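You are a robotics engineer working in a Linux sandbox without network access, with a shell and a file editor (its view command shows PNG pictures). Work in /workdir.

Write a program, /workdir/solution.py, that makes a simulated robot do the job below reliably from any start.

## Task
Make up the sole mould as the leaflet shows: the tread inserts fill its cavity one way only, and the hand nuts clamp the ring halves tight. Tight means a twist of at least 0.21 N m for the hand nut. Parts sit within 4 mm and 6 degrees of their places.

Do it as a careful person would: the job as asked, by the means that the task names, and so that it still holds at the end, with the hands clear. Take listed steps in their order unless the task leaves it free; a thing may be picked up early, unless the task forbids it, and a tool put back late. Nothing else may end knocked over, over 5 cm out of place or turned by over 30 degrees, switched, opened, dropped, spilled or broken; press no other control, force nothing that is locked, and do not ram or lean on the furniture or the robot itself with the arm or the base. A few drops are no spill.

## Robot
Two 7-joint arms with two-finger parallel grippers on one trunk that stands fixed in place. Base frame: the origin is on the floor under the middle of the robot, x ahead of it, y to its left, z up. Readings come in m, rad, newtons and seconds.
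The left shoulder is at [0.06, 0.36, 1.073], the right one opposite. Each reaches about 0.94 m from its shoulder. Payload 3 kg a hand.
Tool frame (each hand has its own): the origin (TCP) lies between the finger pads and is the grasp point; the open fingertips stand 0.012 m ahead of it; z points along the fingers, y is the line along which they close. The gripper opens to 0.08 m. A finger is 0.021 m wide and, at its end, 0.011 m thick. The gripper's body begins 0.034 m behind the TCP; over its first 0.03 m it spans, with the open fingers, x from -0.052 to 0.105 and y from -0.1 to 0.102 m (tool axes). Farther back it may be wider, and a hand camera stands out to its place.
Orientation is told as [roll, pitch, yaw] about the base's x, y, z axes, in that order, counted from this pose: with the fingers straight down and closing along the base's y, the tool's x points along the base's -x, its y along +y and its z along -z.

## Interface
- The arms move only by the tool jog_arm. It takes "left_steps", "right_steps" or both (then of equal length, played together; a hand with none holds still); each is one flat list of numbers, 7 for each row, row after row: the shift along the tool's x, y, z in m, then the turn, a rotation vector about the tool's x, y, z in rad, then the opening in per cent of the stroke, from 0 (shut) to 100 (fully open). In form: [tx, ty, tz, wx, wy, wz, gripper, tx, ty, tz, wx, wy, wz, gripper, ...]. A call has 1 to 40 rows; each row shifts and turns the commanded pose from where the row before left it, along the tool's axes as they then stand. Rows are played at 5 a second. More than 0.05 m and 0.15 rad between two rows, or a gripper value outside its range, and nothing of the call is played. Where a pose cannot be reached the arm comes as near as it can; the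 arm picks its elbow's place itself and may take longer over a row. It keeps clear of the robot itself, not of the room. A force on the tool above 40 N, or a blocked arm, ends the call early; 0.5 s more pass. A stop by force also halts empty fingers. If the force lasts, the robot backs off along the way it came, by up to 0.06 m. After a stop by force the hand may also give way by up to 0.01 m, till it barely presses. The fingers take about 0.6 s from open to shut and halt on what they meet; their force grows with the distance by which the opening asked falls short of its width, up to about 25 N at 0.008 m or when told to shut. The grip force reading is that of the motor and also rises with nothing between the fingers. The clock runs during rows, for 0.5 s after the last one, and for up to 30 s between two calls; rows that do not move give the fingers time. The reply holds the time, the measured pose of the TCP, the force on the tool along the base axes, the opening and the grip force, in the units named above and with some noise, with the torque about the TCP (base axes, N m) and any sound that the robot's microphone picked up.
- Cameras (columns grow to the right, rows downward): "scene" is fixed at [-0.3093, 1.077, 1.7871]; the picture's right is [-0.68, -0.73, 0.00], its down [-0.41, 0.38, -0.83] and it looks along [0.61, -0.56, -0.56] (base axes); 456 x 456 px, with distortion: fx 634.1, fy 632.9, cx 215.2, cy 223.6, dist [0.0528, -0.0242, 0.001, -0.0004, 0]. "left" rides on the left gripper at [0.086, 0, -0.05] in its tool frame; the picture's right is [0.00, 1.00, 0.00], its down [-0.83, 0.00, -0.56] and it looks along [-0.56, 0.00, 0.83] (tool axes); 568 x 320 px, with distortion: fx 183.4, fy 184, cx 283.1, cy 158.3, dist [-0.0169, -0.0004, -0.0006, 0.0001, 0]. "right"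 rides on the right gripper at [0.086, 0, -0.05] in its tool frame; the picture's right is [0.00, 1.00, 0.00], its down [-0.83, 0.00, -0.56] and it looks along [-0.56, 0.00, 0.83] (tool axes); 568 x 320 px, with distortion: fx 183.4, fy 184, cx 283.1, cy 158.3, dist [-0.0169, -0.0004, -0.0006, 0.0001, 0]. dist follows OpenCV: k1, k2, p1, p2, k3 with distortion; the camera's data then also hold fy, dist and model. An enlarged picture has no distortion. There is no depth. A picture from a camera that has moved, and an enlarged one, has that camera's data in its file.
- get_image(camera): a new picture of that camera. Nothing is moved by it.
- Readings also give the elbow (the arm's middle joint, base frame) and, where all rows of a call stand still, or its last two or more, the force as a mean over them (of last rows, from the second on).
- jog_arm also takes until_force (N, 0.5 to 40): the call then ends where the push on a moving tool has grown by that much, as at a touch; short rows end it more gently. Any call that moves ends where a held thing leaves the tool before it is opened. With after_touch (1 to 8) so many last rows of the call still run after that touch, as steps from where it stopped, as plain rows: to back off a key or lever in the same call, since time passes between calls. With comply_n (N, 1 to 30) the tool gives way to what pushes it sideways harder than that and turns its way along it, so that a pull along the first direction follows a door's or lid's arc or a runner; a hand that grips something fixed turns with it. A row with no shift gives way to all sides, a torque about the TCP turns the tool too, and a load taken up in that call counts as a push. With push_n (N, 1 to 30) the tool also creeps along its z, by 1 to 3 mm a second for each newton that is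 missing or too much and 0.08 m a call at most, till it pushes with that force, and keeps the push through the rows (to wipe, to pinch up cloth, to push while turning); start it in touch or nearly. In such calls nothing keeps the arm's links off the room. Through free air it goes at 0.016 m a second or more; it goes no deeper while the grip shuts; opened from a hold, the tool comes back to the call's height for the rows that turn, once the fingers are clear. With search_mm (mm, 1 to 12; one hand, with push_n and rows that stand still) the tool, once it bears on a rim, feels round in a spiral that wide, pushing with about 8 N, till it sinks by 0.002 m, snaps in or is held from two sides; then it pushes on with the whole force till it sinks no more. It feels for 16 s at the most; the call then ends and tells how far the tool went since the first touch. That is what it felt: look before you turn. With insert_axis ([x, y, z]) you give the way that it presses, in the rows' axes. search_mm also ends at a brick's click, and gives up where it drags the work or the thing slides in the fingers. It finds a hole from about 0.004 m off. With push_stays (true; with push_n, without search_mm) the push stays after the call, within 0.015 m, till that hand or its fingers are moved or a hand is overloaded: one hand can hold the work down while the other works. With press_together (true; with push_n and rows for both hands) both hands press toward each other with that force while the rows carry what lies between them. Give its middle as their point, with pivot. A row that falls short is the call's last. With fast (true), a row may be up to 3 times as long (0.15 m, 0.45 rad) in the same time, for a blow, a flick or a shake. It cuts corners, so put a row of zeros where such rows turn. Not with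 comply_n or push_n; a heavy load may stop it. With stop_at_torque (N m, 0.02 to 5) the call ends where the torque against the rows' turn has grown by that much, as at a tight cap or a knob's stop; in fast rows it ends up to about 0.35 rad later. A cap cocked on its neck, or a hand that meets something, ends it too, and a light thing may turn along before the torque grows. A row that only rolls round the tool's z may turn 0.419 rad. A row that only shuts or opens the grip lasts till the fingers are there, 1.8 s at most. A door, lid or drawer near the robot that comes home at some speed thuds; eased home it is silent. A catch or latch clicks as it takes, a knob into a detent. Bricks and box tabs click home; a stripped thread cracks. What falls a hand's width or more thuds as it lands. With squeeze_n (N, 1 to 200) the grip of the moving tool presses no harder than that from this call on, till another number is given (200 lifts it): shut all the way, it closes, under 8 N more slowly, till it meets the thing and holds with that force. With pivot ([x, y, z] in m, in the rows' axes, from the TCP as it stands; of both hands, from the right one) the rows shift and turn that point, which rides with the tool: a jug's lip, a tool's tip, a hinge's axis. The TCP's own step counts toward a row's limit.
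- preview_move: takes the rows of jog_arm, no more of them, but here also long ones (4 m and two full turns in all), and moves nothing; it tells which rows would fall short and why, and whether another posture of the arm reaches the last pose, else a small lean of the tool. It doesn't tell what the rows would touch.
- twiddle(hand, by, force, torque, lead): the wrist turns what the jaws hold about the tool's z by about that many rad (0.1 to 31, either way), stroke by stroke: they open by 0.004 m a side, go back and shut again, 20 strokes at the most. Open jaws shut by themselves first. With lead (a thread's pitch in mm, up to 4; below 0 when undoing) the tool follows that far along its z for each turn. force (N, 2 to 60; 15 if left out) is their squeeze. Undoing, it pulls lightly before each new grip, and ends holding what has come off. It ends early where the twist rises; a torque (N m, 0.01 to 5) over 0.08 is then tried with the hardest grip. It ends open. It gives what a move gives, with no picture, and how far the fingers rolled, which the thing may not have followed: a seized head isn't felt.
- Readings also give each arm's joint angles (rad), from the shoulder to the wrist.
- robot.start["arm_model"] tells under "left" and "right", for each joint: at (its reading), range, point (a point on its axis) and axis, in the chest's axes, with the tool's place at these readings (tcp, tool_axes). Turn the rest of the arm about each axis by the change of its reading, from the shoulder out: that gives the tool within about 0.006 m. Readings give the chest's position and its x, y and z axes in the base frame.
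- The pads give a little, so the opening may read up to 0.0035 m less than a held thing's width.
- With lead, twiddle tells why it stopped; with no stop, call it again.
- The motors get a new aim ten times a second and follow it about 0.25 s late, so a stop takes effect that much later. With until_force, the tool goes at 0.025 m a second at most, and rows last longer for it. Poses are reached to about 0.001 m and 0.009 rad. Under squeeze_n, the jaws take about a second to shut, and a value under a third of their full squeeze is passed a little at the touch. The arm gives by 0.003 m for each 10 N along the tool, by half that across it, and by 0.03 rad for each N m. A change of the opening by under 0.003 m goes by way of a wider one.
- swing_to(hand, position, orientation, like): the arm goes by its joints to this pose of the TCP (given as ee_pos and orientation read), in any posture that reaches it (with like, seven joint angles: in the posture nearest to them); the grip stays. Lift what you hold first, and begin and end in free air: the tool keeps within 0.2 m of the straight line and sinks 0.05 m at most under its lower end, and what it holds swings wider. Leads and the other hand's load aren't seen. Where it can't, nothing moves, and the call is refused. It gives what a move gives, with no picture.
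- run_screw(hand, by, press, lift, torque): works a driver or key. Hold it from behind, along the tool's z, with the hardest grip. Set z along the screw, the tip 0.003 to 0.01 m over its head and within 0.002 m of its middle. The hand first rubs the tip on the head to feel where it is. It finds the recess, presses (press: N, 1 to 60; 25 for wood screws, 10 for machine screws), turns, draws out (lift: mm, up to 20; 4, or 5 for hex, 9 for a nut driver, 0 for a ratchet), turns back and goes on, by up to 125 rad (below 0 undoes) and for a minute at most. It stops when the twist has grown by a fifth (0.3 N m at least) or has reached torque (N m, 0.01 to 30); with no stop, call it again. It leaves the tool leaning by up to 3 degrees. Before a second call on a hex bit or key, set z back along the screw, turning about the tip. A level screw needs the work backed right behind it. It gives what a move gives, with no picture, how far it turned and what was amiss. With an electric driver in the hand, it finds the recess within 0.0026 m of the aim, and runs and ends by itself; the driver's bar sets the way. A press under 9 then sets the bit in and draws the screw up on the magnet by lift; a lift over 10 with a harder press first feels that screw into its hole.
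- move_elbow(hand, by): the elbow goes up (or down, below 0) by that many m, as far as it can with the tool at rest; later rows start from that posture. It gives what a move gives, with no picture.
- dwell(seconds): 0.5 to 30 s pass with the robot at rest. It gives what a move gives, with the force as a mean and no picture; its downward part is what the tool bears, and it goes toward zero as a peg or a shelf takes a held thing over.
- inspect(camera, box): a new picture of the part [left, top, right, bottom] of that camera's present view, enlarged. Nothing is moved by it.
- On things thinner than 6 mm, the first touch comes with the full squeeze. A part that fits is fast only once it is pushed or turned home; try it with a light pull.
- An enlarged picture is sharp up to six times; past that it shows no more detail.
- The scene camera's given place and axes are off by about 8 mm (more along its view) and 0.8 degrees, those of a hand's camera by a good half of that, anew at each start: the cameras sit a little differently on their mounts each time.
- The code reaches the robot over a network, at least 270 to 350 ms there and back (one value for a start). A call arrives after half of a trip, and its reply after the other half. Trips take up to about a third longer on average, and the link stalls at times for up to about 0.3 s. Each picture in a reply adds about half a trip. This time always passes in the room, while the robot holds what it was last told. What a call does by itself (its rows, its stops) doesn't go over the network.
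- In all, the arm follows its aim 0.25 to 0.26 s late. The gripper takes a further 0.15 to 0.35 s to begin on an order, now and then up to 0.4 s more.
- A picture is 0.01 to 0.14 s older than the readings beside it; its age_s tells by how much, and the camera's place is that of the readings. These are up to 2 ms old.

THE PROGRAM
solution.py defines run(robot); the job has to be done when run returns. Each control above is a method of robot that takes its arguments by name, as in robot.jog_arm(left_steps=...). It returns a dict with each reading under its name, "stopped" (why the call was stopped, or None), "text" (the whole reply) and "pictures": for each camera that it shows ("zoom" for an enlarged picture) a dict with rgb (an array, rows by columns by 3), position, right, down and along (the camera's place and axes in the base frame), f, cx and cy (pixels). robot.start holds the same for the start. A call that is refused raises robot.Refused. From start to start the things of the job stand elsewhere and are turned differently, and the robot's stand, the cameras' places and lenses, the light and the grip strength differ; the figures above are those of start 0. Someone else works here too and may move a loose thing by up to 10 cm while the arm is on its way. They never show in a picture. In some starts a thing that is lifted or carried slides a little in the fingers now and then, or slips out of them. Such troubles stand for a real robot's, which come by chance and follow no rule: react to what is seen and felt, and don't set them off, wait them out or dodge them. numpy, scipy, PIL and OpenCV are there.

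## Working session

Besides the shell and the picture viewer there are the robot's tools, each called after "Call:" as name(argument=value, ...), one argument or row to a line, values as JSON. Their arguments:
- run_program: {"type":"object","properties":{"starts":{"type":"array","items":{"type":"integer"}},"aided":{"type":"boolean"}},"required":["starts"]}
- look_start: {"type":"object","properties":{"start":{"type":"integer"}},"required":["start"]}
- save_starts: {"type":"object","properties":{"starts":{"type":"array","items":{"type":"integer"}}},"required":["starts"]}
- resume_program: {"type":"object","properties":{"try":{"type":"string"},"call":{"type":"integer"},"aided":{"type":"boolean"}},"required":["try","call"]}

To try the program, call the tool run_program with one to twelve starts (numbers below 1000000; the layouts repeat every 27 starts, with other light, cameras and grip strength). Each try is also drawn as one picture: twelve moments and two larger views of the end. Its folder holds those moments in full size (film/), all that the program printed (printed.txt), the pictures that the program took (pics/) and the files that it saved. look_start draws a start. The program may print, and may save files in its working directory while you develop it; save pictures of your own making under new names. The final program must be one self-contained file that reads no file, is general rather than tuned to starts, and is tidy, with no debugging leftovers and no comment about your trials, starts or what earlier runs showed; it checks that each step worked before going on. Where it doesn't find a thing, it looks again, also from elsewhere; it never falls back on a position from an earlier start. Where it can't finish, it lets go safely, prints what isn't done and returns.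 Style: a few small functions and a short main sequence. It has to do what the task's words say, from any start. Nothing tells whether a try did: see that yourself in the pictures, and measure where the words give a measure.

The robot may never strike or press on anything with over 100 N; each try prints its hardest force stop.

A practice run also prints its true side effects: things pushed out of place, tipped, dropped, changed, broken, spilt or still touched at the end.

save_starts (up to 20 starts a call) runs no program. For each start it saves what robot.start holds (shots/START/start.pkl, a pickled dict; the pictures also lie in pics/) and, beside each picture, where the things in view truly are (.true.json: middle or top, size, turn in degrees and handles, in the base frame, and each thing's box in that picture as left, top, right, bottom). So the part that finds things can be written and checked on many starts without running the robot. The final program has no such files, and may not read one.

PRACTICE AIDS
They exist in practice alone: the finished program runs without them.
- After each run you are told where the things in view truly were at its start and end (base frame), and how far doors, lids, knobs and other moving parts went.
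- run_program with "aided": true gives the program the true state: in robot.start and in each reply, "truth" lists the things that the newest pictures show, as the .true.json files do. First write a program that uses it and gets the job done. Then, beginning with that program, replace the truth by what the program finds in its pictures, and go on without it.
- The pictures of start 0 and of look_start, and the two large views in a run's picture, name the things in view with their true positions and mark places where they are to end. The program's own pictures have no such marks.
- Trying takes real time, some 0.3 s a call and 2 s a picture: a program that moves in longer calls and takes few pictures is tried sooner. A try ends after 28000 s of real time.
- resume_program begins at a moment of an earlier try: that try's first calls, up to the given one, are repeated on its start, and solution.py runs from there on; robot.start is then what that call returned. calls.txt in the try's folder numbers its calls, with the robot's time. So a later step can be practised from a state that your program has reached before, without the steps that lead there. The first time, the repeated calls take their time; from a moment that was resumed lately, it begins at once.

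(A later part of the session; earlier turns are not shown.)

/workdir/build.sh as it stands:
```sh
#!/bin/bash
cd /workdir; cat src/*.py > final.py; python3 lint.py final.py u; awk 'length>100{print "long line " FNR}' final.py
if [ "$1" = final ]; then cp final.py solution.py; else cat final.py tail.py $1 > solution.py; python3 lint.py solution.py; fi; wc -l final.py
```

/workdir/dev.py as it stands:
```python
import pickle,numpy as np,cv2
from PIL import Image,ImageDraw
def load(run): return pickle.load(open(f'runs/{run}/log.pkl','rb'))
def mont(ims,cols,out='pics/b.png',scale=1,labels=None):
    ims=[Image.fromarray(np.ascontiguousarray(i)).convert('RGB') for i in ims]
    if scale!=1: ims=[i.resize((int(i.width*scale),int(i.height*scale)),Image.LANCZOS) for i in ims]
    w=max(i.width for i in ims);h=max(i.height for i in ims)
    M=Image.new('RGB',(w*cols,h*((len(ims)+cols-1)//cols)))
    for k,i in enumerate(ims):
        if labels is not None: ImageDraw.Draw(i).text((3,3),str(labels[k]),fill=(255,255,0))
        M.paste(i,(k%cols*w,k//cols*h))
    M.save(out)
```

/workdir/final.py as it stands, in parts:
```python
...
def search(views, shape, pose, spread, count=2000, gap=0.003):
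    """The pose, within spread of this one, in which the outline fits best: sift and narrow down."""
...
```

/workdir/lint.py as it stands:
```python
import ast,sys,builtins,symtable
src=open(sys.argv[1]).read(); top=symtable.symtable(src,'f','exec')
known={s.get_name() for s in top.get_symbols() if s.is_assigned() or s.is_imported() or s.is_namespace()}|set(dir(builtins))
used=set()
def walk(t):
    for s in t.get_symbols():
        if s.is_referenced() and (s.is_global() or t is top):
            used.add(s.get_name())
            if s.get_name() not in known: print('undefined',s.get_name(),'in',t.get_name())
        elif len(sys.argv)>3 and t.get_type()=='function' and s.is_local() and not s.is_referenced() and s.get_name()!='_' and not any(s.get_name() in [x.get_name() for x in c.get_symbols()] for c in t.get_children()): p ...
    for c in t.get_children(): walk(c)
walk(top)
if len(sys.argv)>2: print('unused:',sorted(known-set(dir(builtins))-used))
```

```bash
cd /workdir && cp -r src old/src_035 && ./build.sh && cat tr.py && cat dv.py | head -60 && du -sh runs && df -h . | tail -1
```

```text
unused: ['run']
1171 final.py
import sys,re
def short(l):
    l=re.sub(r'^\s*(\d+)\s+\d+\s+',r'\1 ',l.rstrip())
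    l=l.replace('guide pillar','PIL').replace('size plug','PLUG').replace('hand nut','NUT').replace('the fingers did not close on it','MISS').replace('look_for_peg:','L ').replace('TROUBLE ','!')
    l=re.sub(r'\[(0\.\d+), (-?0\.\d+), (0\.\d+)\]',lambda m:'%.0f,%.0f,%.0f'%tuple(float(x)*1e3 for x in m.groups()),l)
    l=re.sub(r'(\d)\.\d\b',r'\1',l); l=re.sub(r' at \[.*?\]',' ',l)
    return l[:170]
pat=sys.argv[2] if len(sys.argv)>2 else '.'
for r in sys.argv[1].split(','):
    print('=====',r); on=False; cur=''
    for l in open(f'runs/{r}/trace.txt'):
        if 'FORCED' in l: on=True; cur=l
        if on and re.search(pat,cur) and re.search('FORCED|look_for_peg|scoop|perch|DONE|SKIPPED|TROUBLE|fastened|find:.*None|Traceback',l) and 'forced)' not in l and 'ring half' not in l: print(short(l))
import sys,time,glob,pickle
exec(open('final.py').read())
from dev import mont
np.set_printoptions(precision=2,suppress=True,linewidth=200)
def load(run):
    L=pickle.load(open(glob.glob(f'runs/{run}*/log.pkl')[0],'rb'))
    for l in L: l['pic']['rgb']=cv2.imdecode(l['pic']['rgb'],1)
    return L
def view(l): return View(l['pic'],l['mount'],l['gain'])
SH={p.name:p for p in INSERTS+[BLUE_RING,RED_RING,PLUG,PILLAR,NUT]}
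def draw(v,shape=None,pose=None,im=None,col=(255,0,255)):
    im=np.uint8(v.rgb.clip(0,255)) if im is None else im
    if shape is not None:
        for u in v.project(place(pose,shape.edge[:,:3])):
            if abs(u).max()<5000: cv2.circle(im,(int(round(u[0])),int(round(u[1]))),1,col,-1)
    return im
def show(L,cols=3,scale=1):
    ims=[]
    for l in L:
        v=view(l); im=draw(v)
        for n,p0,p,q in l.get('fits',[])[:1]:
            if n in SH: draw(v,SH[n],p,im)
        ims.append(im)
    mont(ims,cols,scale=scale,labels=['%d %s %s'%(l['n'],l['tag'][-70:],' '.join('%.2f'%f[3] for f in l.get('fits',[]))) for l in L])
KEY={(0.044,0.059):0,(0.044,0.06):1,(0.058,0.072):2,(0.042,0.041):8,(0.035,0.043):7,(0.036,0.044):6,(0.044,0.04):5,(0.045,0.041):4,(0.04,0.033):3,(0.29,0.087):9,(0.29,0.076):10,(0.014,0.014):11}
CEN=[(-99,1.4),(-62.7,.3),(-17.5,-1.4),(101.2,23.6),(99.7,-9.2),(63.1,23.8),(63.5,-14.4),(25.6,20.4),(25.4,-18),(0,-32),(0,37.7)]
PARTS=INSERTS+[BLUE_RING,RED_RING,PLUG]
def true_pose(l,i):
    for t in l['truth'] or []:
        if KEY.get(tuple(t['size'][:2]))==i:
            p=upright([*t['centre'][:2],t['centre'][2]-t['size'][2]/2],np.radians(t['yaw']))
            if abs(p[2]-0.74)<0.002: p[2]=0.74
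            if i<11: p[:3]=place(p,np.r_[np.subtract(PARTS[i].seat[:2],CEN[i]),0]*MM)
            return p
if __name__=='__main__':
    L=load(sys.argv[1]); a,b=int(sys.argv[2]),int(sys.argv[3]); pat=sys.argv[4] if len(sys.argv)>4 else ''
    import re
    S=[l for l in L if a<=l['n']<=b and re.search(pat,l['tag'])][:24]; show(S,3 if len(S)<=12 else 4,1 if len(S)<=12 else 0.8)
1.5G	runs
/dev/vda        252G  2.9G   79G   4% /
```

Call:
run_program(
  starts=[3,7,9,10,12,15,8,13],
  aided=true,
)

```text
start 3: the program ran to its end; ended at 2193 s after 942 calls; force stops 1, the hardest at 44 N; side effects: none; picture: runs/035_start3/film.png
truly, at the start (base frame, m): heel tip insert middle [0.729, 0.318, 0.75], turned 93.0 degrees; heel insert middle [0.802, 0.223, 0.75], turned -82.0 degrees; waist insert middle [0.626, 0.451, 0.75], turned -69.0 degrees; size plug middle [0.642, -0.307, 0.767], turned -104.0 degrees; ball insert middle [0.805, 0.451, 0.75], turned 8.0 degrees; ball insert middle [0.629, 0.205, 0.75], turned -9.0 degrees; tread insert middle [0.734, 0.422, 0.75], turned -99.0 degrees; tread insert middle [0.81, 0.292, 0.75], turned 177.0 degrees; toe insert middle [0.61, 0.288, 0.75], turned -135.0 degrees; toe insert middle [0.7, 0.232, 0.75], turned -110.0 degrees; guide pillar middle [0.698, -0.249, 0.763], turned -90.0 degrees; guide pillar middle [0.698, -0.293, 0.763], turned -90.0 degrees; guide pillar middle [0.698, -0.337, 0.763], turned -90.0 degrees; guide pillar middle [0.698, -0.381, 0.763], turned -90.0 degrees; ring half middle [0.905, 0.126, 0.755], turned -91.0 degrees; ring half middle [0.878, -0.198, 0.755], turned -78.0 degrees
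truly, at the end (base frame, m): heel tip insert middle [0.69, 0.1, 0.77], turned -90.0 degrees; heel insert middle [0.69, 0.064, 0.77], turned -90.0 degrees; waist insert middle [0.689, 0.019, 0.77], turned -90.0 degrees; size plug middle [0.688, 0.03, 0.771], turned -91.0 degrees; ball insert middle [0.672, -0.024, 0.77], turned -90.0 degrees; ball insert middle [0.711, -0.025, 0.77], turned -90.0 degrees; tread insert middle [0.674, -0.063, 0.77], turned -90.0 degrees; tread insert middle [0.714, -0.064, 0.77], turned -89.0 degrees; toe insert middle [0.682, -0.1, 0.77], turned -90.0 degrees; toe insert middle [0.715, -0.102, 0.77], turned -90.0 degrees; guide pillar middle [0.751, 0.125, 0.773], turned -79.0 degrees; guide pillar middle [0.631, 0.125, 0.773], turned -102.0 degrees; guide pillar middle [0.751, -0.125, 0.773], turned -79.0 degrees; guide pillar middle [0.631, -0.125, 0.773], turned -79.0 degrees; ring half middle [0.659, -0.001, 0.785], turned -90.0 degrees; ring half middle [0.729, -0.001, 0.785], turned -90.0 degrees
heel tip insert: it slipped out of the fingers
far toe insert: it slipped out of the fingers
near tread insert: it slipped out of the fingers

start 7: the program ran to its end; ended at 1261 s after 693 calls; force stops 0; side effects: none; picture: runs/035_start7/film.png
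truly, at the start (base frame, m): heel tip insert middle [0.725, 0.32, 0.75], turned 68.0 degrees; heel insert middle [0.89, 0.232, 0.75], turned -95.0 degrees; waist insert middle [0.634, 0.408, 0.75], turned -66.0 degrees; size plug middle [0.638, -0.314, 0.767], turned -88.0 degrees; ball insert middle [0.829, 0.427, 0.75], turned 10.0 degrees; ball insert middle [0.601, 0.187, 0.75], turned -14.0 degrees; tread insert middle [0.737, 0.446, 0.75], turned -71.0 degrees; tread insert middle [0.808, 0.274, 0.75], turned 158.0 degrees; toe insert middle [0.616, 0.313, 0.75], turned -107.0 degrees; toe insert middle [0.72, 0.234, 0.75], turned -95.0 degrees; guide pillar middle [0.698, -0.249, 0.763], turned -90.0 degrees; guide pillar middle [0.698, -0.293, 0.763], turned -90.0 degrees; guide pillar middle [0.698, -0.337, 0.763], turned -90.0 degrees; guide pillar middle [0.698, -0.381, 0.763], turned -90.0 degrees; ring half middle [0.838, 0.039, 0.755], turned -89.0 degrees; ring half middle [0.839, -0.314, 0.755], turned -91.0 degrees
truly, at the end (base frame, m): heel tip insert middle [0.69, 0.098, 0.77], turned -90.0 degrees; heel insert middle [0.689, 0.061, 0.77], turned -90.0 degrees; waist insert middle [0.69, 0.018, 0.77], turned -90.0 degrees; ball insert middle [0.672, -0.027, 0.77], turned -90.0 degrees; ball insert middle [0.711, -0.027, 0.77], turned -89.0 degrees; tread insert middle [0.675, -0.064, 0.77], turned -90.0 degrees; tread insert middle [0.714, -0.064, 0.77], turned -90.0 degrees; toe insert middle [0.681, -0.1, 0.77], turned -89.0 degrees; toe insert middle [0.715, -0.102, 0.77], turned -90.0 degrees; guide pillar middle [0.75, 0.125, 0.773], turned -90.0 degrees; guide pillar middle [0.747, -0.146, 0.789], turned -90.0 degrees; guide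 pillar middle [0.698, -0.337, 0.763], turned -90.0 degrees; guide pillar middle [0.698, -0.381, 0.763], turned -90.0 degrees; ring half middle [0.838, 0.039, 0.755], turned -89.0 degrees; ring half middle [0.839, -0.314, 0.755], turned -91.0 degrees; hand nut middle [0.648, -0.271, 0.766], turned -88.0 degrees
near toe insert: it is no longer where it was seen
far tread insert: it slipped out of the fingers
Stopped: row 11 steps farther than a row can; nothing moved. Not done: guide pillar, guide pillar, guide pillar, blue ring half, red ring half, hand nut, hand nut

start 9: the program ran to its end; ended at 2572 s after 1070 calls; force stops 1, the hardest at 57 N; side effects: none; picture: runs/035_start9/film.png
truly, at the start (base frame, m): heel tip insert middle [0.717, 0.308, 0.75], turned 69.0 degrees; heel insert middle [0.81, 0.261, 0.75], turned -97.0 degrees; waist insert middle [0.647, 0.442, 0.75], turned -84.0 degrees; size plug middle [0.654, -0.314, 0.767], turned -84.0 degrees; ball insert middle [0.854, 0.4, 0.75], turned -3.0 degrees; ball insert middle [0.609, 0.197, 0.75], turned -14.0 degrees; tread insert middle [0.729, 0.393, 0.75], turned -83.0 degrees; tread insert middle [0.806, 0.333, 0.75], turned 165.0 degrees; toe insert middle [0.746, 0.195, 0.75], turned -90.0 degrees; toe insert middle [0.806, 0.189, 0.75], turned -105.0 degrees; guide pillar middle [0.698, -0.249, 0.763], turned -90.0 degrees; guide pillar middle [0.698, -0.293, 0.763], turned -90.0 degrees; guide pillar middle [0.698, -0.337, 0.763], turned -90.0 degrees; guide pillar middle [0.698, -0.381, 0.763], turned -90.0 degrees; ring half middle [0.928, 0.115, 0.755], turned -91.0 degrees; ring half middle [0.882, -0.259, 0.755], turned -109.0 degrees
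truly, at the end (base frame, m): heel tip insert middle [0.69, 0.1, 0.77], turned -90.0 degrees; heel insert middle [0.69, 0.063, 0.77], turned -90.0 degrees; waist insert middle [0.69, 0.019, 0.77], turned -91.0 degrees; size plug middle [0.689, 0.03, 0.771], turned -91.0 degrees; ball insert middle [0.671, -0.025, 0.77], turned -90.0 degrees; ball insert middle [0.712, -0.028, 0.77], turned -90.0 degrees; tread insert middle [0.676, -0.063, 0.77], turned -91.0 degrees; tread insert middle [0.714, -0.064, 0.77], turned -90.0 degrees; toe insert middle [0.681, -0.1, 0.77], turned -90.0 degrees; toe insert middle [0.714, -0.102, 0.77], turned -90.0 degrees; guide pillar middle [0.751, 0.125, 0.773], turned -79.0 degrees; guide pillar middle [0.63, 0.125, 0.773], turned -88.0 degrees; guide pillar middle [0.751, -0.125, 0.773], turned -79.0 degrees; guide pillar middle [0.63, -0.125, 0.773], turned -85.0 degrees; ring half middle [0.658, -0.001, 0.785], turned -90.0 degrees; ring half middle [0.729, -0.001, 0.785], turned -90.0 degrees
waist insert: it slipped out of the fingers
SKIPPED lost twice waist insert
near toe insert: the fingers came down on something
near toe insert: it slipped out of the fingers
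far ball insert: it slipped out of the fingers

start 10: the program ran to its end; ended at 2159 s after 984 calls; force stops 0; side effects: none; picture: runs/035_start10/film.png
truly, at the start (base frame, m): heel tip insert middle [0.724, 0.327, 0.75], turned 76.0 degrees; heel insert middle [0.796, 0.245, 0.75], turned -70.0 degrees; waist insert middle [0.644, 0.442, 0.75], turned -75.0 degrees; size plug middle [0.649, -0.302, 0.767], turned -78.0 degrees; ball insert middle [0.906, 0.275, 0.75], turned -2.0 degrees; ball insert middle [0.611, 0.254, 0.75], turned -20.0 degrees; tread insert middle [0.728, 0.416, 0.75], turned -95.0 degrees; tread insert middle [0.864, 0.338, 0.75], turned -165.0 degrees; toe insert middle [0.624, 0.329, 0.75], turned -150.0 degrees; toe insert middle [0.704, 0.234, 0.75], turned -108.0 degrees; guide pillar middle [0.698, -0.249, 0.763], turned -90.0 degrees; guide pillar middle [0.698, -0.293, 0.763], turned -90.0 degrees; guide pillar middle [0.698, -0.337, 0.763], turned -90.0 degrees; guide pillar middle [0.698, -0.381, 0.763], turned -90.0 degrees; ring half middle [0.881, 0.04, 0.755], turned -82.0 degrees; ring half middle [0.767, -0.332, 0.755], turned -90.0 degrees
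truly, at the end (base frame, m): heel tip insert middle [0.691, 0.1, 0.77], turned -91.0 degrees; heel insert middle [0.689, 0.064, 0.77], turned -91.0 degrees; waist insert middle [0.69, 0.02, 0.77], turned -91.0 degrees; size plug middle [0.69, 0.031, 0.771], turned -91.0 degrees; ball insert middle [0.672, -0.025, 0.77], turned -94.0 degrees; ball insert middle [0.712, -0.027, 0.77], turned -91.0 degrees; tread insert middle [0.675, -0.063, 0.77], turned -91.0 degrees; tread insert middle [0.714, -0.063, 0.77], turned -90.0 degrees; toe insert middle [0.68, -0.1, 0.77], turned -90.0 degrees; toe insert middle [0.715, -0.102, 0.77], turned -90.0 degrees; guide pillar middle [0.751, 0.125, 0.773], turned -97.0 degrees; guide pillar middle [0.63, 0.125, 0.773], turned -86.0 degrees; guide pillar middle [0.751, -0.125, 0.773], turned -97.0 degrees; guide pillar middle [0.631, -0.125, 0.773], turned -11.0 degrees; ring half middle [0.658, -0.001, 0.785], turned -90.0 degrees; ring half middle [0.729, 0.0, 0.785], turned -90.0 degrees
far toe insert: it slipped out of the fingers
near toe insert: it did not go in
guide pillar: it slipped out of the fingers

start 12: the program ran to its end; ended at 2566 s after 1164 calls; force stops 0; side effects: none; picture: runs/035_start12/film.png
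truly, at the start (base frame, m): heel tip insert middle [0.726, 0.261, 0.75], turned 86.0 degrees; heel insert middle [0.859, 0.25, 0.75], turned -88.0 degrees; waist insert middle [0.633, 0.448, 0.75], turned -63.0 degrees; size plug middle [0.655, -0.315, 0.767], turned -98.0 degrees; ball insert middle [0.908, 0.372, 0.75], turned -9.0 degrees; ball insert middle [0.611, 0.197, 0.75], turned -10.0 degrees; tread insert middle [0.723, 0.43, 0.75], turned -90.0 degrees; tread insert middle [0.821, 0.343, 0.75], turned 166.0 degrees; toe insert middle [0.706, 0.348, 0.75], turned -150.0 degrees; toe insert middle [0.738, 0.189, 0.75], turned -84.0 degrees; guide pillar middle [0.698, -0.249, 0.763], turned -90.0 degrees; guide pillar middle [0.698, -0.293, 0.763], turned -90.0 degrees; guide pillar middle [0.698, -0.337, 0.763], turned -90.0 degrees; guide pillar middle [0.698, -0.381, 0.763], turned -90.0 degrees; ring half middle [0.881, 0.045, 0.755], turned -70.0 degrees; ring half middle [0.858, -0.288, 0.755], turned -82.0 degrees
truly, at the end (base frame, m): heel tip insert middle [0.691, 0.1, 0.77], turned -90.0 degrees; heel insert middle [0.689, 0.064, 0.77], turned -90.0 degrees; waist insert middle [0.69, 0.018, 0.77], turned -90.0 degrees; size plug middle [0.689, 0.029, 0.771], turned -88.0 degrees; ball insert middle [0.672, -0.027, 0.77], turned -87.0 degrees; ball insert middle [0.712, -0.025, 0.77], turned -89.0 degrees; tread insert middle [0.676, -0.064, 0.77], turned -89.0 degrees; tread insert middle [0.714, -0.062, 0.77], turned -90.0 degrees; toe insert middle [0.681, -0.1, 0.77], turned -89.0 degrees; toe insert middle [0.714, -0.102, 0.77], turned -89.0 degrees; guide pillar middle [0.751, 0.125, 0.773], turned -101.0 degrees; guide pillar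 middle [0.63, 0.125, 0.773], turned -82.0 degrees; guide pillar middle [0.751, -0.125, 0.773], turned -101.0 degrees; guide pillar middle [0.631, -0.125, 0.773], turned -102.0 degrees; ring half middle [0.659, -0.001, 0.785], turned -90.0 degrees; ring half middle [0.729, -0.001, 0.785], turned -90.0 degrees
heel insert: the fingers did not close on it
waist insert: it slipped out of the fingers
far toe insert: it slipped out of the fingers
SKIPPED lost twice far toe insert
near toe insert: it slipped out of the fingers
near toe insert: it did not go in
far tread insert: it slipped out of the fingers

start 15: the program ran to its end; ended at 1957 s after 851 calls; force stops 0; side effects: none; picture: runs/035_start15/film.png
truly, at the start (base frame, m): heel tip insert middle [0.722, 0.302, 0.75], turned 74.0 degrees; heel insert middle [0.805, 0.253, 0.75], turned -90.0 degrees; waist insert middle [0.633, 0.426, 0.75], turned -54.0 degrees; size plug middle [0.645, -0.315, 0.767], turned -90.0 degrees; ball insert middle [0.847, 0.443, 0.75], turned -18.0 degrees; ball insert middle [0.626, 0.227, 0.75], turned 13.0 degrees; tread insert middle [0.726, 0.429, 0.75], turned -102.0 degrees; tread insert middle [0.813, 0.332, 0.75], turned 175.0 degrees; toe insert middle [0.605, 0.334, 0.75], turned -128.0 degrees; toe insert middle [0.721, 0.227, 0.75], turned -103.0 degrees; guide pillar middle [0.698, -0.249, 0.763], turned -90.0 degrees; guide pillar middle [0.698, -0.293, 0.763], turned -90.0 degrees; guide pillar middle [0.698, -0.337, 0.763], turned -90.0 degrees; guide pillar middle [0.698, -0.381, 0.763], turned -90.0 degrees; ring half middle [0.914, 0.151, 0.755], turned -96.0 degrees; ring half middle [0.902, -0.289, 0.755], turned -93.0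 degrees
truly, at the end (base frame, m): heel tip insert middle [0.69, 0.1, 0.77], turned -91.0 degrees; heel insert middle [0.689, 0.064, 0.77], turned -91.0 degrees; waist insert middle [0.689, 0.018, 0.77], turned -90.0 degrees; size plug middle [0.688, 0.028, 0.771], turned -91.0 degrees; ball insert middle [0.671, -0.025, 0.77], turned -90.0 degrees; ball insert middle [0.712, -0.026, 0.77], turned -89.0 degrees; tread insert middle [0.674, -0.063, 0.77], turned -90.0 degrees; tread insert middle [0.714, -0.063, 0.77], turned -90.0 degrees; toe insert middle [0.68, -0.1, 0.77], turned -90.0 degrees; toe insert middle [0.713, -0.102, 0.77], turned -90.0 degrees; guide pillar middle [0.751, 0.125, 0.773], turned -101.0 degrees; guide pillar middle [0.63, 0.125, 0.773], turned -95.0 degrees; guide pillar middle [0.751, -0.125, 0.773], turned -101.0 degrees; guide pillar middle [0.631, -0.125, 0.773], turned -102.0 degrees; ring half middle [0.659, -0.001, 0.785], turned -90.0 degrees; ring half middle [0.729, -0.001, 0.785], turned -90.0 degrees
heel tip insert: it slipped out of the fingers
blue ring half: it slipped out of the fingers

start 8: the program ran to its end; ended at 2116 s after 1014 calls; force stops 0; side effects: none; picture: runs/035_start8/film.png
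truly, at the start (base frame, m): heel tip insert middle [0.72, 0.315, 0.75], turned 72.0 degrees; heel insert middle [0.865, 0.249, 0.75], turned -42.0 degrees; waist insert middle [0.629, 0.412, 0.75], turned -76.0 degrees; size plug middle [0.645, -0.315, 0.767], turned -90.0 degrees; ball insert middle [0.863, 0.408, 0.75], turned -21.0 degrees; ball insert middle [0.635, 0.231, 0.75], turned -39.0 degrees; tread insert middle [0.729, 0.425, 0.75], turned -124.0 degrees; tread insert middle [0.82, 0.339, 0.75], turned 160.0 degrees; toe insert middle [0.622, 0.311, 0.75], turned -137.0 degrees; toe insert middle [0.765, 0.235, 0.75], turned -93.0 degrees; guide pillar middle [0.698, -0.249, 0.763], turned -90.0 degrees; guide pillar middle [0.698, -0.293, 0.763], turned -90.0 degrees; guide pillar middle [0.698, -0.337, 0.763], turned -90.0 degrees; guide pillar middle [0.698, -0.381, 0.763], turned -90.0 degrees; ring half middle [0.892, 0.04, 0.755], turned -83.0 degrees; ring half middle [0.855, -0.318, 0.755], turned -99.0 degrees
truly, at the end (base frame, m): heel tip insert middle [0.69, 0.099, 0.77], turned -90.0 degrees; heel insert middle [0.689, 0.063, 0.77], turned -90.0 degrees; waist insert middle [0.691, 0.015, 0.77], turned -89.0 degrees; size plug middle [0.689, 0.028, 0.776], turned -89.0 degrees; ball insert middle [0.671, -0.029, 0.77], turned -88.0 degrees; ball insert middle [0.711, -0.028, 0.77], turned -89.0 degrees; tread insert middle [0.675, -0.064, 0.77], turned -88.0 degrees; tread insert middle [0.714, -0.064, 0.77], turned -89.0 degrees; toe insert middle [0.681, -0.101, 0.77], turned -88.0 degrees; toe insert middle [0.714, -0.102, 0.77], turned -89.0 degrees; guide pillar middle [0.751, 0.125, 0.773], turned -101.0 degrees; guide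 pillar middle [0.63, 0.124, 0.773], turned -102.0 degrees; guide pillar middle [0.751, -0.125, 0.773], turned -101.0 degrees; guide pillar middle [0.63, -0.126, 0.773], turned -93.0 degrees; ring half middle [0.658, -0.001, 0.785], turned -90.0 degrees; ring half middle [0.729, -0.001, 0.785], turned -90.0 degrees
size plug: it is no longer where it was seen
size plug: it is no longer where it was seen
size plug: it is no longer where it was seen

start 13: the program ran to its end; ended at 1906 s after 871 calls; force stops 0; side effects: none; picture: runs/035_start13/film.png
truly, at the start (base frame, m): heel tip insert middle [0.723, 0.326, 0.75], turned 70.0 degrees; heel insert middle [0.798, 0.173, 0.75], turned -67.0 degrees; waist insert middle [0.641, 0.422, 0.75], turned -60.0 degrees; size plug middle [0.645, -0.315, 0.767], turned -90.0 degrees; ball insert middle [0.934, 0.395, 0.75], turned -11.0 degrees; ball insert middle [0.648, 0.246, 0.75], turned -8.0 degrees; tread insert middle [0.728, 0.423, 0.75], turned -94.0 degrees; tread insert middle [0.901, 0.294, 0.75], turned 144.0 degrees; toe insert middle [0.642, 0.334, 0.75], turned -102.0 degrees; toe insert middle [0.742, 0.253, 0.75], turned -106.0 degrees; guide pillar middle [0.698, -0.249, 0.763], turned -90.0 degrees; guide pillar middle [0.698, -0.293, 0.763], turned -90.0 degrees; guide pillar middle [0.698, -0.337, 0.763], turned -90.0 degrees; guide pillar middle [0.698, -0.381, 0.763], turned -90.0 degrees; ring half middle [0.906, 0.061, 0.755], turned -87.0 degrees; ring half middle [0.829, -0.328, 0.755], turned -85.0 degrees
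truly, at the end (base frame, m): heel tip insert middle [0.69, 0.1, 0.77], turned -90.0 degrees; heel insert middle [0.69, 0.064, 0.77], turned -90.0 degrees; waist insert middle [0.69, 0.019, 0.77], turned -91.0 degrees; size plug middle [0.69, 0.03, 0.771], turned -92.0 degrees; ball insert middle [0.672, -0.025, 0.77], turned -90.0 degrees; ball insert middle [0.711, -0.025, 0.77], turned -90.0 degrees; tread insert middle [0.676, -0.063, 0.77], turned -89.0 degrees; tread insert middle [0.714, -0.063, 0.77], turned -89.0 degrees; toe insert middle [0.68, -0.099, 0.77], turned -89.0 degrees; toe insert middle [0.715, -0.102, 0.77], turned -90.0 degrees; guide pillar middle [0.751, 0.125, 0.773], turned -79.0 degrees; guide pillar middle [0.63, 0.125, 0.773], turned -91.0 degrees; guide pillar middle [0.751, -0.125, 0.773], turned -101.0 degrees; guide pillar middle [0.63, -0.125, 0.773], turned -84.0 degrees; ring half middle [0.658, -0.001, 0.785], turned -90.0 degrees; ring half middle [0.729, 0.0, 0.785], turned -90.0 degrees
near ball insert: it is no longer where it was seen
```

```bash
cd /workdir; tail -32 runs/035_start7/trace.txt | cut -c1-220; tail -8 runs/035_start7/calls.txt | cut -c1-300
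```

```text
 557  1029         slide [0.6 0.6 1.9]
 566  1040         locate near ball insert (0.9 -0.8 1.3 | 0.1 0.1 0.7) q 0.77
 566  1040         locate near ball insert (0.9 -0.8 1.3 | 0.0 0.0 0.8) q 0.75
 566  1040       sits:near ball insert True [([0.672, -0.026, 0.77], -89.0, 0)]
 566  1040     put:near ball insert DONE
 572  1055       locate waist insert (-1.2 1.1 0.0 | 0.0 0.0 0.1) q 0.86
 572  1055     plug_seat (688.7 30.3 760.0 | 0.0 0.0 -90.2)
 587  1077           locate size plug (-4.9 -2.5 0.0 | 0.0 0.0 0.0) q 1.00
 587  1077       find:size plug (639.9 -313.5 756.0 | 0.0 0.0 -88.2) [([0.638, -0.314, 0.767], -88.0, 0)]
 590  1082       coloured 0.87
 594  1093         pick:size plug grip (-0.0 0.0 21.9 | 0.0 0.0 180.0) short -3.1 w 12.5 askew 0.00
 614  1120           feel {} [-0.3  0.   9.8] F [0.5 0.7 0.6]
 615  1123           press {'comply_n': 1} [ 0.5  0.3 10.2] F [ 1.7  1.  13.3]
 616  1129    !! the right tool went since the first touch: [-0.0003, -0.0036, -0.0095]
 616  1129    !! stopped in row 12 (right hand): it sank and bears again, or is held from two sides; the commanded pose is now the measured one
 616  1129           press {'search_mm': 3} [-0.4 -2.2  1.4] F [-0.8  0.4  1.1]
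 622  1137           locate size plug (0.2 -0.6 0.0 | 0.0 0.0 0.0) q 0.66
 622  1137       sits:size plug True [([0.688, 0.029, 0.771], -89.0, 0)]
 622  1137     put:size plug DONE
 631  1152         locate  (-2.4 1.1 0.0 | 0.0 0.0 -0.2) q 0.95
 634  1155           locate guide pillar (-1.1 -0.5 0.0 | 0.0 0.0 0.0) q 0.98
 634  1155       find:guide pillar (698.7 -248.1 744.0 | 0.0 0.0 -90.2) 
 640  1169         pick:guide pillar grip (0.5 -2.6 37.4 | 0.0 17.2 -78.5) short 2.2 w 8.5 askew 0.00
 656  1194           feel {} [-1.4 -0.1  0.5] F [0.1 0.2 0.5]
 661  1200           locate guide pillar (-0.7 0.5 0.0 | 0.0 0.0 0.0) q 0.95
 661  1200       sits:guide pillar True 
 661  1200     put:guide pillar DONE
 670  1216         locate  (-2.2 1.1 0.0 | 0.0 0.0 -0.2) q 0.95
 673  1220           locate guide pillar (7.0 1.4 0.0 | 0.0 0.0 0.0) q 0.00
 676  1223           locate guide pillar (0.6 -0.4 0.0 | 0.0 0.0 0.0) q 1.00
 676  1223       find:guide pillar (699.4 -293.1 744.0 | 0.0 0.0 -90.2) 
 682  1237         pick:guide pillar grip (-0.1 0.4 32.7 | 0.0 0.0 -78.5) short -1.3 w 8.6 askew 0.00
685 1241.4 s jog_arm
686 1250.6 s jog_arm
687 1252.0 s jog_arm
688 1253.3 s jog_arm
689 1254.6 s jog_arm
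690 1256.5 s jog_arm
691 1260.3 s jog_arm
692 1261.3 s jog_arm
```

```bash
cd /workdir && grep -n "size plug\|plug_seat" -A0 runs/035_start8/trace.txt | head -3; awk '/plug_seat/{f=1} f{print} /put:size plug/{exit}' runs/035_start8/trace.txt | cut -c1-200
```

```text
105: 444   804     plug_seat (690.0 28.5 760.0 | 0.0 0.0 -90.0)
106: 459   827           locate size plug (-6.5 -0.6 0.0 | 0.0 0.0 0.0) q 0.98
107: 459   827       find:size plug (646.5 -316.8 756.0 | 0.0 0.0 -90.0) [([0.645, -0.315, 0.767], -90.0, 0)]
 444   804     plug_seat (690.0 28.5 760.0 | 0.0 0.0 -90.0)
 459   827           locate size plug (-6.5 -0.6 0.0 | 0.0 0.0 0.0) q 0.98
 459   827       find:size plug (646.5 -316.8 756.0 | 0.0 0.0 -90.0) [([0.645, -0.315, 0.767], -90.0, 0)]
 462   832       coloured 0.34
 462   832         pick:size plug TROUBLE it is no longer where it was seen (644.7 -318.3 835.5 | 0.1 -0.2 90.0) w 27.5
 467   840           locate size plug (-11.2 6.2 0.0 | 0.0 0.0 0.0) q 0.00
 467   840       sits:size plug False [([0.645, -0.315, 0.767], -90.0, 0)]
 473   850       changed_since [(448, 699.0, -89.0), (190, 679.0, -74.0), (160, 713.0, -108.0), (91, 686.0, -106.0)]
 482   860         look_for_peg:size plug None at [699.2 -88.5][([0.645, -0.315, 0.767], -90.0, 0)]
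 491   875         look_for_peg:size plug None at [678.6 -73.8][([0.645, -0.315, 0.767], -90.0, 0)]
 500   886         look_for_peg:size plug None at [ 712.6 -107.7][([0.645, -0.315, 0.767], -90.0, 0)]
 509   897         look_for_peg:size plug None at [ 686.4 -105.6][([0.645, -0.315, 0.767], -90.0, 0)]
 518   911           locate size plug (-6.7 1.0 0.0 | 0.0 0.0 0.0) q 1.00
 518   911       find:size plug (646.3 -314.3 756.0 | 0.0 0.0 -90.9) [([0.645, -0.315, 0.767], -90.0, 0)]
 521   916       coloured 0.71
 525   928         pick:size plug grip (0.1 0.0 24.7 | 0.0 0.0 180.0) short -0.3 w 12.5 askew 0.00
 545   955           feel {} [-1.6  0.5  9.4] F [-0.5 -0.8 -0.6]
 546   958           press {'comply_n': 1} [-1.7  6.7  2.5] F [ 1.3  3.1 10.5]
 552   967           locate size plug (-1.0 6.0 0.0 | 0.0 0.0 0.0) q 0.55
 552   967       sits:size plug False [([0.688, 0.031, 0.776], -90.0, 27)]
 558   977       changed_since [(815, 691.0, 35.0), (629, 645.0, -317.0), (269, 705.0, -4.0), (91, 679.0, -89.0)]
 570   992             locate size plug (1.1 0.9 0.0 | 0.0 0.0 0.0) q 0.89
 570   992         look_for_peg:size plug (689.3 34.5 758.9 | 0.0 0.0 -92.0) at [690.5  35. ][([0.688, 0.031, 0.776], -90.0, 27)]
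 570   992       find:size plug (689.3 34.5 758.9 | 0.0 0.0 -92.0) [([0.688, 0.031, 0.776], -90.0, 27)]
 573   997       coloured 0.58
 577  1008         pick:size plug grip (1.2 0.0 23.3 | 0.0 0.0 180.0) short -1.7 w 13.2 askew 0.00
 593  1032           feel {} [ 1.1 -1.3  4.5] F [0.7 0.4 0.6]
 594  1035           press {'comply_n': 1} [-0.1  1.7  4.2] F [-1.   1.1 12.8]
 595  1040    !! the right tool went since the first touch: [-0.0009, 0.003, -0.0047]
 595  1040    !! stopped in row 12 (right hand): it sank and bears again, or is held from two sides; the commanded pose is now the measured one
 595  1040           press {'search_mm': 3} [-1.4  4.7 -0.9] F [-0.9 -0.4  0.9]
 601  1048           locate size plug (-0.6 4.4 0.0 | 0.0 0.0 0.0) q 0.89
 601  1048       sits:size plug False [([0.689, 0.028, 0.776], -89.0, 26)]
 607  1058       changed_since [(1835, 688.0, 20.0), (599, 644.0, -316.0), (80, 703.0, -117.0), (77, 713.0, -89.0)]
 619  1073             locate size plug (-0.1 -1.0 0.0 | 0.0 0.0 0.0) q 0.57
 619  1073         look_for_peg:size plug (689.9 31.2 765.0 | 0.0 0.0 -88.6) at [688.4  19.7][([0.689, 0.028, 0.776], -89.0, 26)]
 619  1073       find:size plug (689.9 31.2 765.0 | 0.0 0.0 -88.6) [([0.689, 0.028, 0.776], -89.0, 26)]
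 622  1078       coloured 0.21
 622  1078         pick:size plug TROUBLE it is no longer where it was seen (690.2 30.1 845.5 | -0.2 0.1 91.3) w 26.7
 627  1086           locate size plug (0.2 4.3 0.0 | 0.0 0.0 0.0) q 0.59
 627  1086       sits:size plug False [([0.689, 0.028, 0.776], -89.0, 26)]
 633  1096       changed_since [(1789, 689.0, 18.0), (647, 643.0, -316.0), (337, 695.0, -89.0), (131, 668.0, -57.0)]
 645  1110             locate size plug (0.0 2.0 0.0 | 0.0 0.0 0.0) q 0.57
 645  1110         look_for_peg:size plug (690.3 33.4 766.8 | 0.0 0.0 -91.2) at [688.6  18.1][([0.689, 0.028, 0.776], -89.0, 26)]
 645  1110       find:size plug (690.3 33.4 766.8 | 0.0 0.0 -91.2) [([0.689, 0.028, 0.776], -89.0, 26)]
 648  1115       coloured 0.14
 648  1115         pick:size plug TROUBLE it is no longer where it was seen (692.7 32.4 847.5 | 0.2 -0.3 88.9) w 26.8
 653  1123           locate size plug (0.5 3.2 0.0 | 0.0 0.0 0.0) q 0.59
 653  1123       sits:size plug True [([0.689, 0.028, 0.776], -89.0, 26)]
 653  1123     put:size plug DONE
```

```bash
cd /workdir && python3 dv.py 035_start8 440 655 'plug_seat|pick|sits|examine_peg' && sed -n 60,104p runs/035_start8/trace.txt | grep -i "waist\|sits" | cut -c1-200; grep "waist" runs/035_start8/trace.txt | cut -c1-200
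```

```text
 309   560       sits:far tread insert True [([0.714, -0.063, 0.77], -89.0, 0)]
 350   629       sits:near tread insert True [([0.675, -0.063, 0.77], -89.0, 0)]
 389   697       sits:far ball insert True [([0.712, -0.027, 0.77], -90.0, 0)]
 438   790       sits:near ball insert True [([0.672, -0.028, 0.77], -90.0, 0)]
 444   804       locate waist insert (1.2 1.3 0.0 | 0.0 0.0 -0.1) q 0.88
 161   289         examine_plate:waist insert 0.71 0.22 0.24 0.30 0.34
 161   289       find:waist insert (630.0 396.9 740.0 | 0.0 0.0 -75.1) [([0.629, 0.412, 0.75], -76.0, 0)]
 164   300           locate waist insert (-0.1 0.3 0.0 | 0.0 0.0 -0.5) q 0.86
 169   312         pick:waist insert grip (0.0 1.0 22.5 | 0.0 0.0 90.0) short 3.0 w 11.0 askew 0.00
 196   354         locate waist insert (-0.4 2.3 -2.4 | 0.1 1.7 -0.4) q 0.89
 196   354         locate waist insert (-0.4 2.1 -1.4 | 0.0 0.0 -0.4) q 0.78
 196   354       sits:waist insert True [([0.69, 0.019, 0.77], -90.0, 0)]
 196   354     put:waist insert DONE
 444   804       locate waist insert (1.2 1.3 0.0 | 0.0 0.0 -0.1) q 0.88
```

View /workdir/pics/b.png

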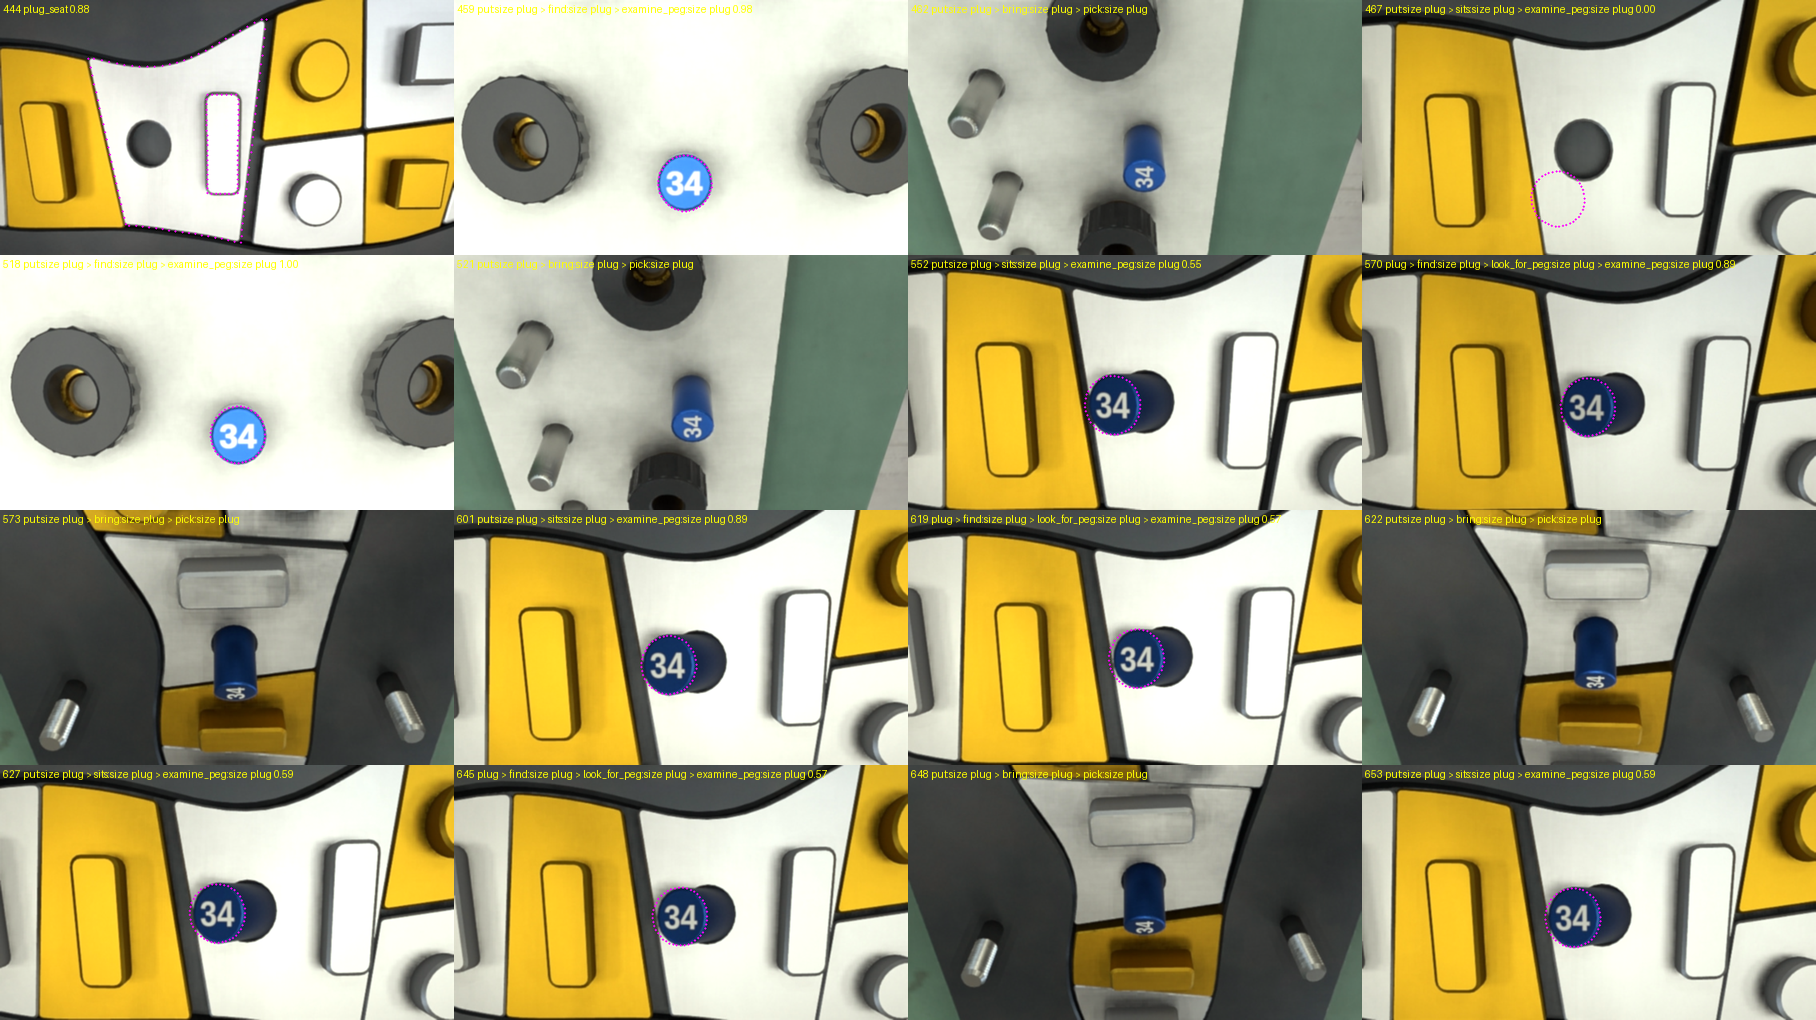

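```bash
cd /workdir && cat > s1.py <<'E'
import glob,re,sys
pat=sys.argv[1]
for f in sorted(glob.glob('runs/0[23]*/trace.txt')):
    if int(f[5:8])<int(sys.argv[2]): continue
    on=False; out=[]
    for l in open(f):
        if 'pick:' in l:
            if out: print(f[5:16],' '.join(out))
            on=pat in l and 'grip' in l; out=[]
        elif on and re.search(r' (feel|press) \{',l):
            m=re.search(r'(feel|press) \{(.*?)\} \[(.*?)\]',l); out.append((m[2][1:4] or 'f')+'['+' '.join(m[3].split())+']')
        elif on and 'sits:' in l: out.append(l.split('sits:')[1].replace(pat,'').strip()[:70])
    if out: print(f[5:16],' '.join(out))
E
python3 s1.py 'size plug' 26
```

```text
027_start10 True [([0.688, 0.028, 0.771], -88.0, 0)]
027_start11 True [([0.689, 0.03, 0.771], -91.0, 0)]
027_start12 True [([0.689, 0.03, 0.771], -91.0, 0)]
027_start13 True [([0.689, 0.031, 0.771], -92.0, 0)]
027_start14 True [([0.689, 0.031, 0.771], -90.0, 0)]
027_start2/ True [([0.69, 0.03, 0.771], -89.0, 0)]
027_start3/ True [([0.688, 0.029, 0.771], -91.0, 0)]
027_start7/ True [([0.689, 0.031, 0.771], -89.0, 0)]
027_start8/ True [([0.689, 0.028, 0.771], -89.0, 0)]
027_start9/ True [([0.69, 0.029, 0.771], -89.0, 0)]
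031_start12 f[-1.8 0.9 9.2] com[-1.7 1. 8.8] sea[1.9 0.4 -0.4] True [([0.688, 0.028, 0.771], -91.0, 0)]
031_start13 f[-0.1 0.4 -0.4] True [([0.688, 0.029, 0.771], -90.0, 0)]
031_start17 f[-0. 0.6 9.1] com[1. 0.4 8.6] sea[-0.9 1.7 0.8] True [([0.688, 0.029, 0.771], -89.0, 0)]
031_start3/ f[1.2 -0.8 1.2] True [([0.688, 0.029, 0.771], -78.0, 0)]
031_start8/ f[1.1 -0.5 -1.1] True [([0.689, 0.028, 0.771], -90.0, 0)]
031_start9/ f[-0.4 1.8 0.9] True [([0.69, 0.029, 0.771], -89.0, 0)]
032_start12 f[0.3 -0.9 -0.9]
032_start12 f[0.6 -0.9 -0.1]
032_start12 f[-0.9 0.7 -0.]
032_start12 f[0.3 -1.4 0.]
032_start12 f[1.7 1.7 -2.]
032_start12 f[-0.4 -0.3 -1.3]
032_start15 f[0.7 2.3 -0.5]
032_start15 f[-0.4 0.4 -1.3]
032_start3/ f[0.9 0.3 -1.]
032_start3/ f[-0.9 2.3 -0.2]
032_start3/ f[1.1 -0.2 0.1]
032_start3/ f[0.2 0.2 0.5]
032_start3/ f[0.5 1.9 2.1]
032_start7/ f[-0.7 -0.3 -0.9]
032_start7/ f[-0.6 0.5 1.4]
032_start7/ f[0.2 -0.4 -0.3]
032_start9/ f[-0.8 -0.7 0.6]
032_start9/ f[-0.5 0.5 -0.3]
032_start9/ f[-0.7 -0.5 -0.3]
032_start9/ f[1.9 -1.1 0.4]
032_start9/ f[1.2 0. 0.9]
032_start9/ f[-1.9 -0.9 -0.8]
033_start10 False [([0.718, -0.042, 0.777], -75.0, 90)] False [([0.718, -0.042, 0.776], -74.0, 90)] False [([0.718, -0.043, 0.776], -75.0, 90)] False [([0.625, -0.09, 0.777], -90.0, 90)] False [([0.635, -0.083, 0.781], -123.0, 0)]
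033_start10 f[-1.3 0.8 5.8] com[-0.5 0.2 -2.] True [([0.688, 0.029, 0.771], -90.0, 0)]
033_start11 False [([0.325, -0.391, 0.007], -69.0, 90)] False [([0.325, -0.391, 0.007], -69.0, 90)] False [([0.325, -0.391, 0.007], -69.0, 90)] False [([0.325, -0.391, 0.007], -69.0, 90)] False [([0.325, -0.391, 0.007], -69.0, 90)] False [([0.325, -0.391, 0.007], -69.0, 90)] False [([0.325, -0.391, 0.007], -69.0, 90)] False [([0.325, -0.391, 0.007], -69.0, 90)] False [([0.325, -0.391, 0.007], -69.0, 90)] False [([0.325, -0.391, 0.007], -69.0, 90)] False [([0.325, -0.391, 0.007], -69.0, 90)] False [([0.325, -0.391, 0.007], -69.0, 90)]
033_start2/ False [([0.67, -0.18, 0.747], 180.0, 90)] False [([0.67, -0.18, 0.747], 0.0, 90)] False [([0.67, -0.18, 0.747], 0.0, 90)] False [([0.67, -0.179, 0.747], 1.0, 90)] False [([0.67, -0.179, 0.747], 1.0, 90)] False [([0.671, -0.179, 0.747], 2.0, 90)] False [([0.671, -0.179, 0.747], 2.0, 90)] False [([0.67, -0.179, 0.747], 1.0, 90)] False [([0.67, -0.179, 0.747], 1.0, 90)] False [([0.67, -0.178, 0.747], 2.0, 90)] False [([0.67, -0.178, 0.747], 2.0, 90)] False [([0.67, -0.178, 0.747], 2.0, 90)]
033_start4/ False [([0.683, -0.125, 0.777], -43.0, 91)] False [([0.636, -0.084, 0.781], 147.0, 180)] False [([0.63, -0.083, 0.777], -90.0, 90)] False [([0.635, -0.083, 0.781], -60.0, 0)]
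033_start4/ f[1.2 1.1 -1.3] True [([0.689, 0.031, 0.771], -90.0, 0)]
033_start5/ False [([0.655, -0.233, 0.767], -77.0, 0)]
033_start5/ f[0.7 -1.5 4.6] com[1.1 -1. -2.2] True [([0.69, 0.031, 0.771], -89.0, 0)]
033_start6/ False [([0.584, -0.196, 0.747], 106.0, 90)] False [([0.636, -0.084, 0.781], -176.0, 180)] False [([0.63, -0.085, 0.777], -90.0, 90)] False [([0.635, -0.083, 0.781], -83.0, 0)]
033_start6/ f[-0.2 -2. -1.8] True [([0.688, 0.029, 0.771], -90.0, 0)]
035_start10 f[-0.8 -0.6 4.] com[-1. 0. -0.5] True [([0.69, 0.031, 0.771], -91.0, 0)]
035_start12 f[-1.5 1.7 8.4] com[-1. 1.7 8.1] sea[1.9 -0.9 -1.5] True [([0.689, 0.029, 0.771], -88.0, 0)]
035_start13 f[0.6 0.8 -0.1] True [([0.69, 0.03, 0.771], -92.0, 0)]
035_start15 f[0.1 -0.7 -1.8] True [([0.688, 0.028, 0.771], -91.0, 0)]
035_start3/ f[-0.8 -2.1 -0.3] True [([0.688, 0.03, 0.771], -91.0, 0)]
035_start7/ f[-0.3 0. 9.8] com[0.5 0.3 10.2] sea[-0.4 -2.2 1.4] True [([0.688, 0.029, 0.771], -89.0, 0)]
035_start8/ f[-1.6 0.5 9.4] com[-1.7 6.7 2.5] False [([0.688, 0.031, 0.776], -90.0, 27)]
035_start8/ f[1.1 -1.3 4.5] com[-0.1 1.7 4.2] sea[-1.4 4.7 -0.9] False [([0.689, 0.028, 0.776], -89.0, 26)]
035_start9/ f[-0.1 0.1 9.9] com[1.7 -1. 10.6] sea[-0.5 2.8 0.5] True [([0.689, 0.03, 0.771], -91.0, 0)]
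```

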